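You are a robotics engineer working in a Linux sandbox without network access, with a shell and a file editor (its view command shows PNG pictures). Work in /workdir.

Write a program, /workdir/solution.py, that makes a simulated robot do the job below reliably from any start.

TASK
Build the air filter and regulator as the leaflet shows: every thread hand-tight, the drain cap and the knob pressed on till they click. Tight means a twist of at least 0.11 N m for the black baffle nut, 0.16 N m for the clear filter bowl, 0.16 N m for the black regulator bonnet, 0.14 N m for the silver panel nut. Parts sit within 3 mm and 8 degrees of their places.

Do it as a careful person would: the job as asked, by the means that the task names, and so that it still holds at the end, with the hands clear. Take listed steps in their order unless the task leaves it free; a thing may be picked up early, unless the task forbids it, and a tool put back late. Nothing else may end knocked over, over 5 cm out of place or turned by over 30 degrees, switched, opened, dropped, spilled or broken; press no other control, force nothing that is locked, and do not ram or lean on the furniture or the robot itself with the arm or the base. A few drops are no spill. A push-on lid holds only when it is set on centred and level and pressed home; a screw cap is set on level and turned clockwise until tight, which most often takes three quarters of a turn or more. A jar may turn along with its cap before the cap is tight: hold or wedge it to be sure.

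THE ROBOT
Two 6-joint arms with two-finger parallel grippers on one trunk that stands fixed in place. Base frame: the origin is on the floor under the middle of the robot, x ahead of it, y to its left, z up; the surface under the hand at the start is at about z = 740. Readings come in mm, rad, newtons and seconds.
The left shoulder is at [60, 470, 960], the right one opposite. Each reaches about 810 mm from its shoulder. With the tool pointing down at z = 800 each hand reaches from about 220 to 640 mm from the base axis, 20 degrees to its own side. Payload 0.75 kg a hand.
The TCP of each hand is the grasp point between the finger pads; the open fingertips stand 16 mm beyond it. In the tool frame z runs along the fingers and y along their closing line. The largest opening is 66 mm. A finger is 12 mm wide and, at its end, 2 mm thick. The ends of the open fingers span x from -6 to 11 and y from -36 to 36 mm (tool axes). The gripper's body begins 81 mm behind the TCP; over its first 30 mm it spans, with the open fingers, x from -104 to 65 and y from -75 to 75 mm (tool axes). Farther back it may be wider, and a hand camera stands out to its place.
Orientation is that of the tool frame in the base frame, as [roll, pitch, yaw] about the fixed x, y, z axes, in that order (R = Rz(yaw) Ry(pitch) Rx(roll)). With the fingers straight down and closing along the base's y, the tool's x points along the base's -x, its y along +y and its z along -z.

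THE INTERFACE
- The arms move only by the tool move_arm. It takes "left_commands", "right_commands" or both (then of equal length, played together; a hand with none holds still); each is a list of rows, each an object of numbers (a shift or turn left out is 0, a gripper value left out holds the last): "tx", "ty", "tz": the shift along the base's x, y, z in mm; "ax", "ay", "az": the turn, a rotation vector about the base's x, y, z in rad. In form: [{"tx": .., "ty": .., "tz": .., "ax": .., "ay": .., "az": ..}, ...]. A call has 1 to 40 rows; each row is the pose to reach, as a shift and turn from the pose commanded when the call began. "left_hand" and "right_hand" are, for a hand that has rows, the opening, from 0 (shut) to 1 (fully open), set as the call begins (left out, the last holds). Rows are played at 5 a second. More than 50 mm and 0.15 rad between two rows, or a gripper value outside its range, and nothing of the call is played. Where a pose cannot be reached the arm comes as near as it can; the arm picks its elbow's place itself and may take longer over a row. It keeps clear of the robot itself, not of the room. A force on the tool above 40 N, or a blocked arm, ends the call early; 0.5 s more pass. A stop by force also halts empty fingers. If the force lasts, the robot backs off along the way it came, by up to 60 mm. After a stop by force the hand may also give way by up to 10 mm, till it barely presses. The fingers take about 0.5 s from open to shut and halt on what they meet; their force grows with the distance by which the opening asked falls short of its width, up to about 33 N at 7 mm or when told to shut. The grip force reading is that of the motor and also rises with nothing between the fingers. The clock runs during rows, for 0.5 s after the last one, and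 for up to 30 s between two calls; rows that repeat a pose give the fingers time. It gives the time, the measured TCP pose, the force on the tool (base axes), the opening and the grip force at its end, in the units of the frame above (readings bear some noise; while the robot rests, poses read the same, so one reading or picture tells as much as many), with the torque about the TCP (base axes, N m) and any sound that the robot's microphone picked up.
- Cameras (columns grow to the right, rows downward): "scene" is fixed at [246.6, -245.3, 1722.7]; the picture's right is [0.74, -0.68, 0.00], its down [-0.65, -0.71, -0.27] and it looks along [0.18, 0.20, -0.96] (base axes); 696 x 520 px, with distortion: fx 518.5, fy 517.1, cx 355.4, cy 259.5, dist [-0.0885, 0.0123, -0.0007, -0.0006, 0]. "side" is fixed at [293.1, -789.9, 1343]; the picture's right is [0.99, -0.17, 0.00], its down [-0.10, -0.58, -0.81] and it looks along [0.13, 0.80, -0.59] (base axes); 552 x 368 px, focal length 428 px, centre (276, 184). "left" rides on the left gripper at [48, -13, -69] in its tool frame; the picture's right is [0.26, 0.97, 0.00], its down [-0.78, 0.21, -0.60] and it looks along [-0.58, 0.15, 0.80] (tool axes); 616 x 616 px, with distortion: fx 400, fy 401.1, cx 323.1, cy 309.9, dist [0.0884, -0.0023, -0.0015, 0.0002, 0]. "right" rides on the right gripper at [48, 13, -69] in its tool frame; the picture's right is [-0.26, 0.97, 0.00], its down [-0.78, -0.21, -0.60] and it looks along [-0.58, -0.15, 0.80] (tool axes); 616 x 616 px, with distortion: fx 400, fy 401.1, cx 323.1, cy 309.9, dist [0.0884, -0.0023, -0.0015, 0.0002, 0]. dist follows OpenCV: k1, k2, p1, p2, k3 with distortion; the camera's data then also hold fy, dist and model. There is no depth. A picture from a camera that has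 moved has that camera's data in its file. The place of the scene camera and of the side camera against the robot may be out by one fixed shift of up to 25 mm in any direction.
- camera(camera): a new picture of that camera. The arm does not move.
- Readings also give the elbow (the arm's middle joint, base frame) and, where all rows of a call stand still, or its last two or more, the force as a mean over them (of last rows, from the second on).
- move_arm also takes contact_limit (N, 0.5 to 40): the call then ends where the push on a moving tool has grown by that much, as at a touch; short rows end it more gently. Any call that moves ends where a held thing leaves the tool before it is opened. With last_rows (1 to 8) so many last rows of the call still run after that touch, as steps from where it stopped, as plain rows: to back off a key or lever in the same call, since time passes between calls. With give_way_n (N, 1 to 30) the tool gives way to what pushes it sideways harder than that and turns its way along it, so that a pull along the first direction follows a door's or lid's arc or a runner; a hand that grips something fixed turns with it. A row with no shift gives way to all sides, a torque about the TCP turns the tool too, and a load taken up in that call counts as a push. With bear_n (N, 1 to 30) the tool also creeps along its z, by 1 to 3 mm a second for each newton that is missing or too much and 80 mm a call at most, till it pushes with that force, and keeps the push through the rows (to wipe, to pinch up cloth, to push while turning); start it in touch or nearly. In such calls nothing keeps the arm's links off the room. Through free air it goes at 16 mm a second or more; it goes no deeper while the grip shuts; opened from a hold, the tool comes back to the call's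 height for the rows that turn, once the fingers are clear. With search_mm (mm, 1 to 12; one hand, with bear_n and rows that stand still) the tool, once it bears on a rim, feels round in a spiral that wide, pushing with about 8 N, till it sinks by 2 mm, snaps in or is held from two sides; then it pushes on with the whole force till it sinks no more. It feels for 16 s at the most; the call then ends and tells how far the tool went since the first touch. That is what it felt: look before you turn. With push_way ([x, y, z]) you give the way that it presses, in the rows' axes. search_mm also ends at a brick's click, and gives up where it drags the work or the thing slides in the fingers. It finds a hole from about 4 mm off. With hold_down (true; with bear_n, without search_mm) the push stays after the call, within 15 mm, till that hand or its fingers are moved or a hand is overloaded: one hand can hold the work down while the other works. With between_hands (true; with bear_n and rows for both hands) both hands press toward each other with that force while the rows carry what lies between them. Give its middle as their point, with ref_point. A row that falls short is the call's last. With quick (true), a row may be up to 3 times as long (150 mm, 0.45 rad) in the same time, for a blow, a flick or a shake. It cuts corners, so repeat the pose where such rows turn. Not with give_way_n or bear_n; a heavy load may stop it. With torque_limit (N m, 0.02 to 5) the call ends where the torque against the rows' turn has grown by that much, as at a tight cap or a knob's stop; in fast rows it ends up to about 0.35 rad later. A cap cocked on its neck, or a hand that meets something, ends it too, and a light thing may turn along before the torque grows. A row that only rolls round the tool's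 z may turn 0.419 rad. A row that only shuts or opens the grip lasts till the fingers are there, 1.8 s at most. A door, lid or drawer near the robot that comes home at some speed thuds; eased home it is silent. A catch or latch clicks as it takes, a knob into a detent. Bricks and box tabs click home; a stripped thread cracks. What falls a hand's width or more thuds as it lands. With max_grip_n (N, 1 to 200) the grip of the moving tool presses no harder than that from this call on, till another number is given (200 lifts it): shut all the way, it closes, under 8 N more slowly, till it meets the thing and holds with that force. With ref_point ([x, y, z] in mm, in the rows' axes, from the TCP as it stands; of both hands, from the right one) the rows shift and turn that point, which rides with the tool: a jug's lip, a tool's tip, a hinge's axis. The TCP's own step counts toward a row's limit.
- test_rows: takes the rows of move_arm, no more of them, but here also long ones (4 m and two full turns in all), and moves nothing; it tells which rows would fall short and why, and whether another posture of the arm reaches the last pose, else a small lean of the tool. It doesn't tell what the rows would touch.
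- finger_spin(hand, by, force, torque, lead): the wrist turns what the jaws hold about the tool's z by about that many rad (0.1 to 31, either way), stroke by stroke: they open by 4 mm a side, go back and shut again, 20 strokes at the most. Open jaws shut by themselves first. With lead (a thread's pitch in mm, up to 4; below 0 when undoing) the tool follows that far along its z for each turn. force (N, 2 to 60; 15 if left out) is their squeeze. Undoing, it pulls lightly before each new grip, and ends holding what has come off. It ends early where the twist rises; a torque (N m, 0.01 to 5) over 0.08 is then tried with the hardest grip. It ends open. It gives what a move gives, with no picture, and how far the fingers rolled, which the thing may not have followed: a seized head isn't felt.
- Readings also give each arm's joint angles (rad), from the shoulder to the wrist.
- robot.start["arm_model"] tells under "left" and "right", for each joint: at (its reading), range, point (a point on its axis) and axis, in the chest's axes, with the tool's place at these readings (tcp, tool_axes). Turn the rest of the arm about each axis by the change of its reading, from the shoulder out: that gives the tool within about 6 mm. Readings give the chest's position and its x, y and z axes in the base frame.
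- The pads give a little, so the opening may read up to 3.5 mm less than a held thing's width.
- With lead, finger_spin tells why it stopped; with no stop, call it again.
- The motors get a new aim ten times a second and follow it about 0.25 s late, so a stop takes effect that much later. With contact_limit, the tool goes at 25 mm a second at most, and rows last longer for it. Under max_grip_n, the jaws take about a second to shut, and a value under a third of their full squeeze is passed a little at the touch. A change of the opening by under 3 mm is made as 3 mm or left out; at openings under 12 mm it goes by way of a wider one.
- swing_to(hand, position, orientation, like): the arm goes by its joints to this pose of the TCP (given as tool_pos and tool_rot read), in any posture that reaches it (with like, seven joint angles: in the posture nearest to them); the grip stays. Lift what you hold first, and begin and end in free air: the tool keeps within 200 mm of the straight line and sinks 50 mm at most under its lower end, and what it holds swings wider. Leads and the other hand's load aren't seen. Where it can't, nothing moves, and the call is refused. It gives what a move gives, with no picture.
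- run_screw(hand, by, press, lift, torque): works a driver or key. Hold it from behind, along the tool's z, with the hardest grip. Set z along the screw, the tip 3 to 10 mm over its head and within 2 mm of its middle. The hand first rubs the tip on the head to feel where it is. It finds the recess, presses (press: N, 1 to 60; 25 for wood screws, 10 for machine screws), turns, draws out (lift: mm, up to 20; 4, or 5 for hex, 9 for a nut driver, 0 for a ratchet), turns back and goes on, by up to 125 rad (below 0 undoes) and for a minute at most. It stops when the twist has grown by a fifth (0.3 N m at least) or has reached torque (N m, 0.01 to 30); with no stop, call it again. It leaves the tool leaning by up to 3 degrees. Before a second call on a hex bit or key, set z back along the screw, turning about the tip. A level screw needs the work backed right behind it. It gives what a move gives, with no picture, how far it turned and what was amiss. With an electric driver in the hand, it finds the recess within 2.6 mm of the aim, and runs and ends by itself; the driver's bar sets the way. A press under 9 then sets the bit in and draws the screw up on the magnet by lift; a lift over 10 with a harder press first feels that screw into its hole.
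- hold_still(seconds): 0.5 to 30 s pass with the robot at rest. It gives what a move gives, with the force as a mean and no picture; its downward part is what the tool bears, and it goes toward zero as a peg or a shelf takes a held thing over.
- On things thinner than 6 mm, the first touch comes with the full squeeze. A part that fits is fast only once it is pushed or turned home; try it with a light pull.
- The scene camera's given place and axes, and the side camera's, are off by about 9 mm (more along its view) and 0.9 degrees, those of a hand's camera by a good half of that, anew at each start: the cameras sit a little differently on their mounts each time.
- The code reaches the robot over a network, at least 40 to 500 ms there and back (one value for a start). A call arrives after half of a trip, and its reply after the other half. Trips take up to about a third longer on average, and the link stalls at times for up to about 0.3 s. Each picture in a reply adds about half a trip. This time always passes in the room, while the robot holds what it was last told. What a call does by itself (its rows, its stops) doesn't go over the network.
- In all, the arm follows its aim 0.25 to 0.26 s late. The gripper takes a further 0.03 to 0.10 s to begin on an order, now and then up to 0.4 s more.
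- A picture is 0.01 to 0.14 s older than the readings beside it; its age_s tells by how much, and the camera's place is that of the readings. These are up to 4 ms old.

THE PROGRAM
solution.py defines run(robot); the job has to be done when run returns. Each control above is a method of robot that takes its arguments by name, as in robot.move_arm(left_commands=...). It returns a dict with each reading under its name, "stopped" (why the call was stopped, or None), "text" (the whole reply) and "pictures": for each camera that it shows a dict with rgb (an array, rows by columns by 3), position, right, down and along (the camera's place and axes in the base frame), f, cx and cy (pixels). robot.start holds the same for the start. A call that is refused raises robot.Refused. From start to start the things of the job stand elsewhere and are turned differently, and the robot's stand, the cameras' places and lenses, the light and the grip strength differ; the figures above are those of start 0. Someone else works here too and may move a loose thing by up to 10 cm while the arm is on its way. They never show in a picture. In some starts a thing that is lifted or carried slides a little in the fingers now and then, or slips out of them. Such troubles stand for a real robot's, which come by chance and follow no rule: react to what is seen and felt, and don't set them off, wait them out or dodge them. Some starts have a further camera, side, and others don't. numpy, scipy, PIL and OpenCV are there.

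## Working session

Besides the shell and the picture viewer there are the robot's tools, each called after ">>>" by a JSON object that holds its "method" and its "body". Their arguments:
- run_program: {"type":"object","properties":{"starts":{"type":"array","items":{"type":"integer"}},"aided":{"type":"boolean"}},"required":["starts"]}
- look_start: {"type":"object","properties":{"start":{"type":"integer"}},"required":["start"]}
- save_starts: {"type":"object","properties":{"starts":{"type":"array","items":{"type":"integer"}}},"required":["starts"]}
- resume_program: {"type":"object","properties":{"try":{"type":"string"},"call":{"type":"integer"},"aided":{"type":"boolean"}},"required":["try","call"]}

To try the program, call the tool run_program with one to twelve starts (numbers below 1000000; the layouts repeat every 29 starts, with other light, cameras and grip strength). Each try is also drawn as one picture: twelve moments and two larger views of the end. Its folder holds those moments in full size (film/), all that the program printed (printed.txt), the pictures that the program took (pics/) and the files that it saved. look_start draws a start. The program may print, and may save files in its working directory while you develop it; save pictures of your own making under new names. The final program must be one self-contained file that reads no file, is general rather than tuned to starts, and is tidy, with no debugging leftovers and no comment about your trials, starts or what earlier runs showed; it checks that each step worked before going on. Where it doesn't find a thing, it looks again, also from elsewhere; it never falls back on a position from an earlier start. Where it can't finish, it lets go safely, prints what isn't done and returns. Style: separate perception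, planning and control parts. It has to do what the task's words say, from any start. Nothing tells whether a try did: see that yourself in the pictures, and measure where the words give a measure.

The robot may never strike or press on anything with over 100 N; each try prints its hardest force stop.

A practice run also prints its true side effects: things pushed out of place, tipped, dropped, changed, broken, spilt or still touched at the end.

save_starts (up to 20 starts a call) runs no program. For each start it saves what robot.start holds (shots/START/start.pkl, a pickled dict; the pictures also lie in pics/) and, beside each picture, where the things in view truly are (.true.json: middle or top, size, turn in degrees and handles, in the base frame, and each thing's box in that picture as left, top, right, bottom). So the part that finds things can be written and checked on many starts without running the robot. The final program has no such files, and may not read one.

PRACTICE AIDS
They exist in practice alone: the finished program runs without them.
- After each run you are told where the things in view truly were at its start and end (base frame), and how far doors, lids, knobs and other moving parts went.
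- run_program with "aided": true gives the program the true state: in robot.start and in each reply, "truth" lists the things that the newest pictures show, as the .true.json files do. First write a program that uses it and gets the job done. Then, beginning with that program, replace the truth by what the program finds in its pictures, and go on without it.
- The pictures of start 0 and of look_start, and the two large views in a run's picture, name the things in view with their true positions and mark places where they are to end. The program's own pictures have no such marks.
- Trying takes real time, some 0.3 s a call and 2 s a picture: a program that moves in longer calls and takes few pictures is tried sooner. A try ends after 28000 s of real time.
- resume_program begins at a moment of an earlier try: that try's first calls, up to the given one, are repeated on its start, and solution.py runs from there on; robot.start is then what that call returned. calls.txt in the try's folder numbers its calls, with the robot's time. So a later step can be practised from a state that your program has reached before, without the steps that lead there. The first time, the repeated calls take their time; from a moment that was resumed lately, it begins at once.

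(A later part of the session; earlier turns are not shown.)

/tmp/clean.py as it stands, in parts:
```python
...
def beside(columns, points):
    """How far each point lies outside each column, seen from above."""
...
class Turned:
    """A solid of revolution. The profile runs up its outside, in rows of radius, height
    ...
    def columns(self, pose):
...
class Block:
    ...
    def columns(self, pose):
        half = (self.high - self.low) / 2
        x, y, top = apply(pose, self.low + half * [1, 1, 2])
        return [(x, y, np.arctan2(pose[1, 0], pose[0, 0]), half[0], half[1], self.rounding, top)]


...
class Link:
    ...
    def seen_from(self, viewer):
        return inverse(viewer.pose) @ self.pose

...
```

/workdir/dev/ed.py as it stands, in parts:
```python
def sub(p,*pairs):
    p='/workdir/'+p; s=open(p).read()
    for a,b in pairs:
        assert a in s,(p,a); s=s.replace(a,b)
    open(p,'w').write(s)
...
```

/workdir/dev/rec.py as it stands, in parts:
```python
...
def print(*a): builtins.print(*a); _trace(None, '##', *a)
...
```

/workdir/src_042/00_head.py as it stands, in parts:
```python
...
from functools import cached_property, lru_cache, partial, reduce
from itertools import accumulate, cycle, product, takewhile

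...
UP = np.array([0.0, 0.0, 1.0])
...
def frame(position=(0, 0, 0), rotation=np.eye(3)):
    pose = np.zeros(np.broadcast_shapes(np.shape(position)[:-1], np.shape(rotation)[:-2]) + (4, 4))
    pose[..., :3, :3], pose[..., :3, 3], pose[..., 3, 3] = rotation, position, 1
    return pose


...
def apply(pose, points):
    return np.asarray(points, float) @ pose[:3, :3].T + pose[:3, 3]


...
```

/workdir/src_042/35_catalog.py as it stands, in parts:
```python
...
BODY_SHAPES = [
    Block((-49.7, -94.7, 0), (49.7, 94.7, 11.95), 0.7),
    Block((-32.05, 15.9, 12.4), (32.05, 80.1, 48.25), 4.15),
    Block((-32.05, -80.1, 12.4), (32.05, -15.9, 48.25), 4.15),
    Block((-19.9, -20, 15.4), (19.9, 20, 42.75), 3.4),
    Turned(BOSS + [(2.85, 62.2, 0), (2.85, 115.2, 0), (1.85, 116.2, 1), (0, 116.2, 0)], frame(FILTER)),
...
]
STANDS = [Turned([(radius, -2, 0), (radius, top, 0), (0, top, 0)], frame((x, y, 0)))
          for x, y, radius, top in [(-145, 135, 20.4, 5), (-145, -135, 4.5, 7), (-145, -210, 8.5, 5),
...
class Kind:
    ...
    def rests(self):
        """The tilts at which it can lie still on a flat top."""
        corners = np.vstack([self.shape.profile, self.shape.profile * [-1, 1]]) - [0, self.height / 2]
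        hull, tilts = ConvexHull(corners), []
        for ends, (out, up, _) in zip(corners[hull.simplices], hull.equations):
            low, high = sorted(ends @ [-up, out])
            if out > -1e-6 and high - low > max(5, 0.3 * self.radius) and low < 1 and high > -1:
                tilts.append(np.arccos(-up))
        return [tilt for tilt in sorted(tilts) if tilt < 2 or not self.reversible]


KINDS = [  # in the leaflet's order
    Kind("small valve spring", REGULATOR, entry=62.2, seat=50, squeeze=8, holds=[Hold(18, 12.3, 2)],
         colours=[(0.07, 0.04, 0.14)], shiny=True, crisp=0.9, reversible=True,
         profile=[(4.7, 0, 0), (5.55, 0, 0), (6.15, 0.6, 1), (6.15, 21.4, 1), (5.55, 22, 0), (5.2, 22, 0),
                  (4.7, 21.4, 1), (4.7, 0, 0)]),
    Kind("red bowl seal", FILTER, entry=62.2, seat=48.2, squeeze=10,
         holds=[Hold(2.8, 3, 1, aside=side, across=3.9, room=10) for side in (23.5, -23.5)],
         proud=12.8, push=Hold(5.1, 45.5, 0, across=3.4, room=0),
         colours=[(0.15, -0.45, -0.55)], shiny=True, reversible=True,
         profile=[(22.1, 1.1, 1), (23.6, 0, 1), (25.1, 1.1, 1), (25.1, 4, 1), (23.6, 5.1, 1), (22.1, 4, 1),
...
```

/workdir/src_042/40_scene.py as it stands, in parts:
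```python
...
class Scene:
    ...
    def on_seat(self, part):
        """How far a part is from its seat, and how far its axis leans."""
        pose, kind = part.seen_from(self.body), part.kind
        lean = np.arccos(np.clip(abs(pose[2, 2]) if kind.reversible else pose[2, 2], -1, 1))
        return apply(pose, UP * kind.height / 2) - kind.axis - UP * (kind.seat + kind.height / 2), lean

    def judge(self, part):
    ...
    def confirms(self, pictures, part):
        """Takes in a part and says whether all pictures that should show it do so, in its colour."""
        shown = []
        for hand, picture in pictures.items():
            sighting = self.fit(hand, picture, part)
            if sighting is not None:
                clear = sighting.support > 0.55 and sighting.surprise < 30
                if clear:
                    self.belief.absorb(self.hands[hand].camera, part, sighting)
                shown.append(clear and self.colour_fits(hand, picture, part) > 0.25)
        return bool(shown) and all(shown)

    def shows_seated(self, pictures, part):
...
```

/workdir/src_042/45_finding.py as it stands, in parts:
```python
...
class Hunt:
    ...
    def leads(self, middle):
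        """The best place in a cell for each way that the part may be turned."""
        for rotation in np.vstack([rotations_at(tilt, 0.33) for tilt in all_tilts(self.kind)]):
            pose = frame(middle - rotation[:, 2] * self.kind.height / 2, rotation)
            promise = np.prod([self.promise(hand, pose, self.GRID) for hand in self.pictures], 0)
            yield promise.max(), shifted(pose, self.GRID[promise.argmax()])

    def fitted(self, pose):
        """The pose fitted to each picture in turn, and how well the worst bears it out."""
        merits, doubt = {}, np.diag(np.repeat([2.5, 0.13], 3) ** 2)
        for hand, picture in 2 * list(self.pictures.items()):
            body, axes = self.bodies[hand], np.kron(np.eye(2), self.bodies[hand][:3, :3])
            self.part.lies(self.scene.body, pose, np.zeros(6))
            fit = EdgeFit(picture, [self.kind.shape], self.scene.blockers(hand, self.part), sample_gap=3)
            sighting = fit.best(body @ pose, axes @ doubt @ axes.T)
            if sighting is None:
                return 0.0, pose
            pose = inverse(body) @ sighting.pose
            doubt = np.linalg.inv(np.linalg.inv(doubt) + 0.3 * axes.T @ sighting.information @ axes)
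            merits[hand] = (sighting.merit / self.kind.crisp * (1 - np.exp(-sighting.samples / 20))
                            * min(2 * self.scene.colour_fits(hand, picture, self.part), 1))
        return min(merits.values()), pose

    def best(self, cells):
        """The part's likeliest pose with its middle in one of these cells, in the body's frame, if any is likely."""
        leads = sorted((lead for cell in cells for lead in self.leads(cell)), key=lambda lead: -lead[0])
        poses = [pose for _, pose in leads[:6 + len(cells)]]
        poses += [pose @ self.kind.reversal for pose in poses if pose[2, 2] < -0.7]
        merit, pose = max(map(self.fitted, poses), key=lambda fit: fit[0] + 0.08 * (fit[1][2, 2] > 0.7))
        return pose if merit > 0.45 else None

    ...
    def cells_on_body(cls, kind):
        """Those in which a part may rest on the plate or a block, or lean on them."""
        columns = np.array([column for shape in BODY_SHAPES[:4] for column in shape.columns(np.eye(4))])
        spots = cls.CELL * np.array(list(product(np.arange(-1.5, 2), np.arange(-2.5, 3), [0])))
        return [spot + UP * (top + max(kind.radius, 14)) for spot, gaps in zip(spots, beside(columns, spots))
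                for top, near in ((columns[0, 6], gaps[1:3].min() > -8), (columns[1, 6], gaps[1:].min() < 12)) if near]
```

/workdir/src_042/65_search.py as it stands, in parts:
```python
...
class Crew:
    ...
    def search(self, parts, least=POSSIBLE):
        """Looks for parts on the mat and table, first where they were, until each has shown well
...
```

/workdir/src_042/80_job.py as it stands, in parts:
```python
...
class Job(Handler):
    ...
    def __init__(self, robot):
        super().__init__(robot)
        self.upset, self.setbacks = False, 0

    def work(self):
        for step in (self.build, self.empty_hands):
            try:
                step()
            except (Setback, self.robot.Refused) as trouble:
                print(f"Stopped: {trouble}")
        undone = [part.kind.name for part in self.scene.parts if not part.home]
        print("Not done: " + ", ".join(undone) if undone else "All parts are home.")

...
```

```bash
cd /workdir
grep -h " on True\|examined .* True" runs/04[12]_start*/trace.txt | python3 -c "
import sys,re
import numpy as np
exec(open('lib.py').read())
seat={k.name:k.seat for k in KINDS}
for l in sys.stdin:
    m=re.search(r'examined (.*) True \[([^\]]*)\]',l)
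    if m:
        v=[float(x) for x in m.group(2).split()]
        if v[2]-seat[m.group(1)]<-1.5: print(l.strip()[:150])
" | head -30
grep -h " on True" runs/04[12]_start*/trace.txt | python3 -c "
import sys,re
d=[]
for l in sys.stdin:
    m=re.search(r'on True \[([^\]]*)\] TRUE \[([^\]]*)\]',l)
    if m:
        v=[float(x) for x in m.group(1).split()]; t=[float(x) for x in m.group(2).split(',')]
        d.append(round(v[2]-t[2],1))
d.sort(); print(len(d), d[:12], d[-12:])
"; cat src/50_planning.py | sed -n 1,140p
```

```text
167 examined small valve spring True [-0.   0.4 48.1 -1.   0.2] TRUE [1.0, 2.0, 50.0] y171 t0
322 examined brass poppet True [  2.2   3.3  49.  -11.2 -12.5] TRUE [20.0, 38.0, 35.0] y-13 t87
343 examined brass poppet True [-2.1 -1.1 47.7  3.5  4.2] TRUE [20.0, 38.0, 35.0] y-13 t87
432 examined brass poppet True [ 1.2 -2.9 49.7 -5.5 12.7] TRUE [20.0, 38.0, 35.0] y-13 t87
448 examined brass poppet True [ 11.   -4.   58.3 -41.8  24.8] TRUE [20.0, 38.0, 35.0] y-13 t87
475 examined brass poppet True [ 0.7 -3.5 48.5 -2.8 15.4] TRUE [21.0, 38.0, 35.0] y-13 t87
571 examined brass poppet True [-40.6  -3.4   5.7  -7.1  -1.8] TRUE [20.0, 38.0, 35.0] y-13 t87
657 examined brass poppet True [  2.    2.5  48.9 -10.1  -9.3] TRUE [21.0, 38.0, 35.0] y-13 t87
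726 examined brass poppet True [  2.6   6.6  49.7  -8.9 -27. ] TRUE [20.0, 38.0, 35.0] y-13 t87
269 [-1.9, -1.2, -1.1, -1.1, -1.0, -1.0, -0.9, -0.9, -0.9, -0.8, -0.8, -0.6] [1.1, 1.1, 1.1, 1.2, 1.2, 1.2, 1.2, 1.2, 1.2, 1.3, 1.3, 1.3]


# =====================================================================================
# Planning: where the gripper has room, and how a part gets from where it is to its seat
# =====================================================================================

TILTS = np.radians(np.arange(-180, 180, 5))
SPINS = np.radians(np.arange(0, 360, 10))
PLAIN_MANNERS = np.array([(spin, 0, 0) for spin in SPINS])  # spin, further tilt and cant
ALL_MANNERS = np.radians(list(product(range(0, 360, 5), (0, 2.5), range(-36, 37, 12))))
ARMS_APART = 38.0


class Obstacles:
    """The room, the body and the known parts, as upright columns. Parts may be thought away, or built in."""

    def __init__(self, scene, without=(), built=()):
        things = [(ROOM_SHAPES, np.eye(4)), ([MAT] + STANDS + LEAFLET, scene.mat.pose),
                  (BODY_SHAPES + [STUD_ROOM], scene.body.pose)]
        things += [(part.shapes, part.pose) for part in scene.parts if (part.known or part.on) and part not in without]
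        things += [(part.shapes, scene.seat_of(part.kind)) for part in built]
        self.columns = np.array([column for shapes, pose in things for shape in shapes
                                 for column in shape.columns(pose)], np.float32)

    def distance(self, points):
        """How far each point is from the nearest column, up to 30 mm."""
        points, nearest = points.astype(np.float32), np.full(points.shape[:-1], 30, np.float32)
        middle = points.reshape(-1, 3).sum(0) / max(nearest.size, 1)
        spread = np.linalg.norm(points[..., :2] - middle[:2], axis=-1).max(initial=0)
        for column in self.columns[beside(self.columns, middle) < spread + 30]:
            low = points[..., 2] < column[6] + 30
            off, above = beside(column, points[low])[:, 0], points[low][:, 2] - column[6]
            nearest[low] = np.minimum(nearest[low], np.where(off > 0, np.hypot(off, np.maximum(above, 0)), above))
        return nearest


@lru_cache(maxsize=None)
def gripper_skin(hand, opening):
    """Points on the gripper, and how much room each wants."""
    fingers = [shape.skin(9) for shape in finger_shapes(opening)]
    points = np.vstack(fingers + [shape.skin(14) for shape in GRIPPER_SHAPES[hand]])
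    points = points[points[:, 2] > -150]
    return points, np.clip(0.06 * (17 - points[:, 2]), 0.2, 5)


def crowding(obstacles, grasps, tools):
    """The cost of having the gripper in each of these poses."""
    def room(points, tools):
        return obstacles.distance(points @ np.swapaxes(tools[:, :3, :3], 1, 2) + tools[:, None, :3, 3])

    points, wanted = gripper_skin(grasps.hand, round(grasps.opening))
    least = np.minimum(wanted - 1.5, grasps.hold.berth)
    cost, tips = np.full(len(tools), np.inf), points[:, 2] > 10
    hopeful = (room(points[::17], tools) > least[::17]).all(1)
    spare = room(points, tools[hopeful]) - wanted
    lack = np.where((spare > least - wanted).all(1), np.maximum(-spare.min(1), 0), np.inf)
    cost[hopeful] = 2 * np.exp(-spare[:, ~tips].min(1) / 4) + np.exp(-spare[:, tips].min(1) / 1.5) + 4 * lack
    return cost


@lru_cache(maxsize=None)
def arm_skins(hand):
    """Points on the forearm and on the open gripper, each in its own frame."""
    gripper = finger_shapes(FULL_OPENING) + GRIPPER_SHAPES[hand]
    return FOREARM_SHAPE.skin(30), np.vstack([shape.skin(20) for shape in gripper])


def swept(hand, path):
    """Points on an arm in each of its postures along a path."""
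    frames = list(accumulate(joint_steps(hand, np.atleast_2d(path)), np.matmul))
    links = zip((frames[3], frames[6]), arm_skins(hand))
    return np.vstack([apply(pose, skin) for poses, skin in links for pose in poses])


def arms_gap(hand, path, other_path):
    """How near the arms come to each other on their paths, up to 60 mm."""
    return min(KDTree(swept(OTHER[hand], other_path)).query(swept(hand, path), distance_upper_bound=60)[0].min(), 60)


def strain(angles):
    """The cost of an arm's posture: it is least sure when stretched, or with its wrist wound up."""
    elbow, forearm, wrist, roll = np.moveaxis(angles[..., 2:], -1, 0)
    cost = (6 * np.maximum(1.1 - elbow, 0) ** 2 + 100 * np.maximum(0.8 - elbow, 0) ** 2
            + 4 * np.maximum(0.5 - wrist, 0) ** 2 + 0.05 * (forearm ** 2 + roll ** 2)
            + 20 * np.maximum(np.abs(roll) - 2.6, 0) ** 2)
    return np.where(joint_room(angles) > 0, cost, np.inf)


@dataclass
class Grasp:
    """The tool leans from the part's axis by the tilt, toward the spin. With a cant, the closing
    line is not square to the axis, and the part swings round as the fingers shut."""
    hand: str
    hold: Hold
    tilt: float
    spin: float
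    cant: float = 0.0

    @property
    def opening(self):
        return min(self.hold.width + self.hold.room, FULL_OPENING)

    @property
    def pinch(self):
        """The point of the part's axis at the height of the hold, in the tool's frame."""
        across = TIP_MIDDLE + np.copysign(self.hold.across, self.tilt + 0.01)
        return np.stack(np.broadcast_arrays(across, self.hold.aside, 17 - self.hold.depth), -1)

    @property
    def tool(self):
        """In the part's frame."""
        return (frame(UP * self.hold.height, about_z(self.spin))
                @ frame((0, -self.hold.aside, 0), about_x(self.cant) @ about_y(np.pi - self.tilt))
                @ frame(-self.pinch * [1, 0, 1]))


class Access:
    """How well a part in some pose can be taken or left: costs by hand, hold, tilt and manner."""

    def __init__(self, scene, obstacles, pose, holds, manners=PLAIN_MANNERS, lift=40.0, tilts=(-4, 4), shunned=()):
        self.holds, self.pose, self.manners = holds, pose, manners
        self.costs = np.full((len(HANDS), len(holds), len(TILTS), len(manners)), np.inf)
        spin, nod, cant = np.broadcast_to(manners.T[:, None], (3, *self.costs.shape[2:]))
        tilt = TILTS[:, None] + nod
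        for (i, hand), (j, hold) in product(enumerate(HANDS), enumerate(holds)):
            grasps = Grasp(hand, hold, tilt, spin, cant)
            tools = pose @ grasps.tool
            lean, slope = np.arccos(np.clip(-tools[..., 2, 2], -1, 1)), np.abs(tools[..., 2, 1])
            cost = lean ** 2 + 10 * slope ** 2 + 10 * cant ** 2 + hold.dislike
            for tool in shunned:
                cost += 3 * np.exp(-np.square((tools - tool) * [2, 2, 2, 0.05]).sum((-1, -2)))
            fit = ((lean < 1.1) & (slope < 0.6) & (tilt > tilts[0]) & (tilt < tilts[1])
                   & (np.abs(cant) * hold.width < 7) & (np.abs(tilt) >= hold.tilts[0]) & (np.abs(tilt) < hold.tilts[1]))
            for rise in (0, lift):
                cost[fit] += strain(scene.hands[hand].angles_for(shifted(tools[fit], rise * UP))) / 2
                fit &= np.isfinite(cost)
            self.costs[i, j][fit] = cost[fit] + crowding(obstacles, grasps, tools[fit])
        self.best = self.costs.min(-1)

    def grasp(self, index):
```

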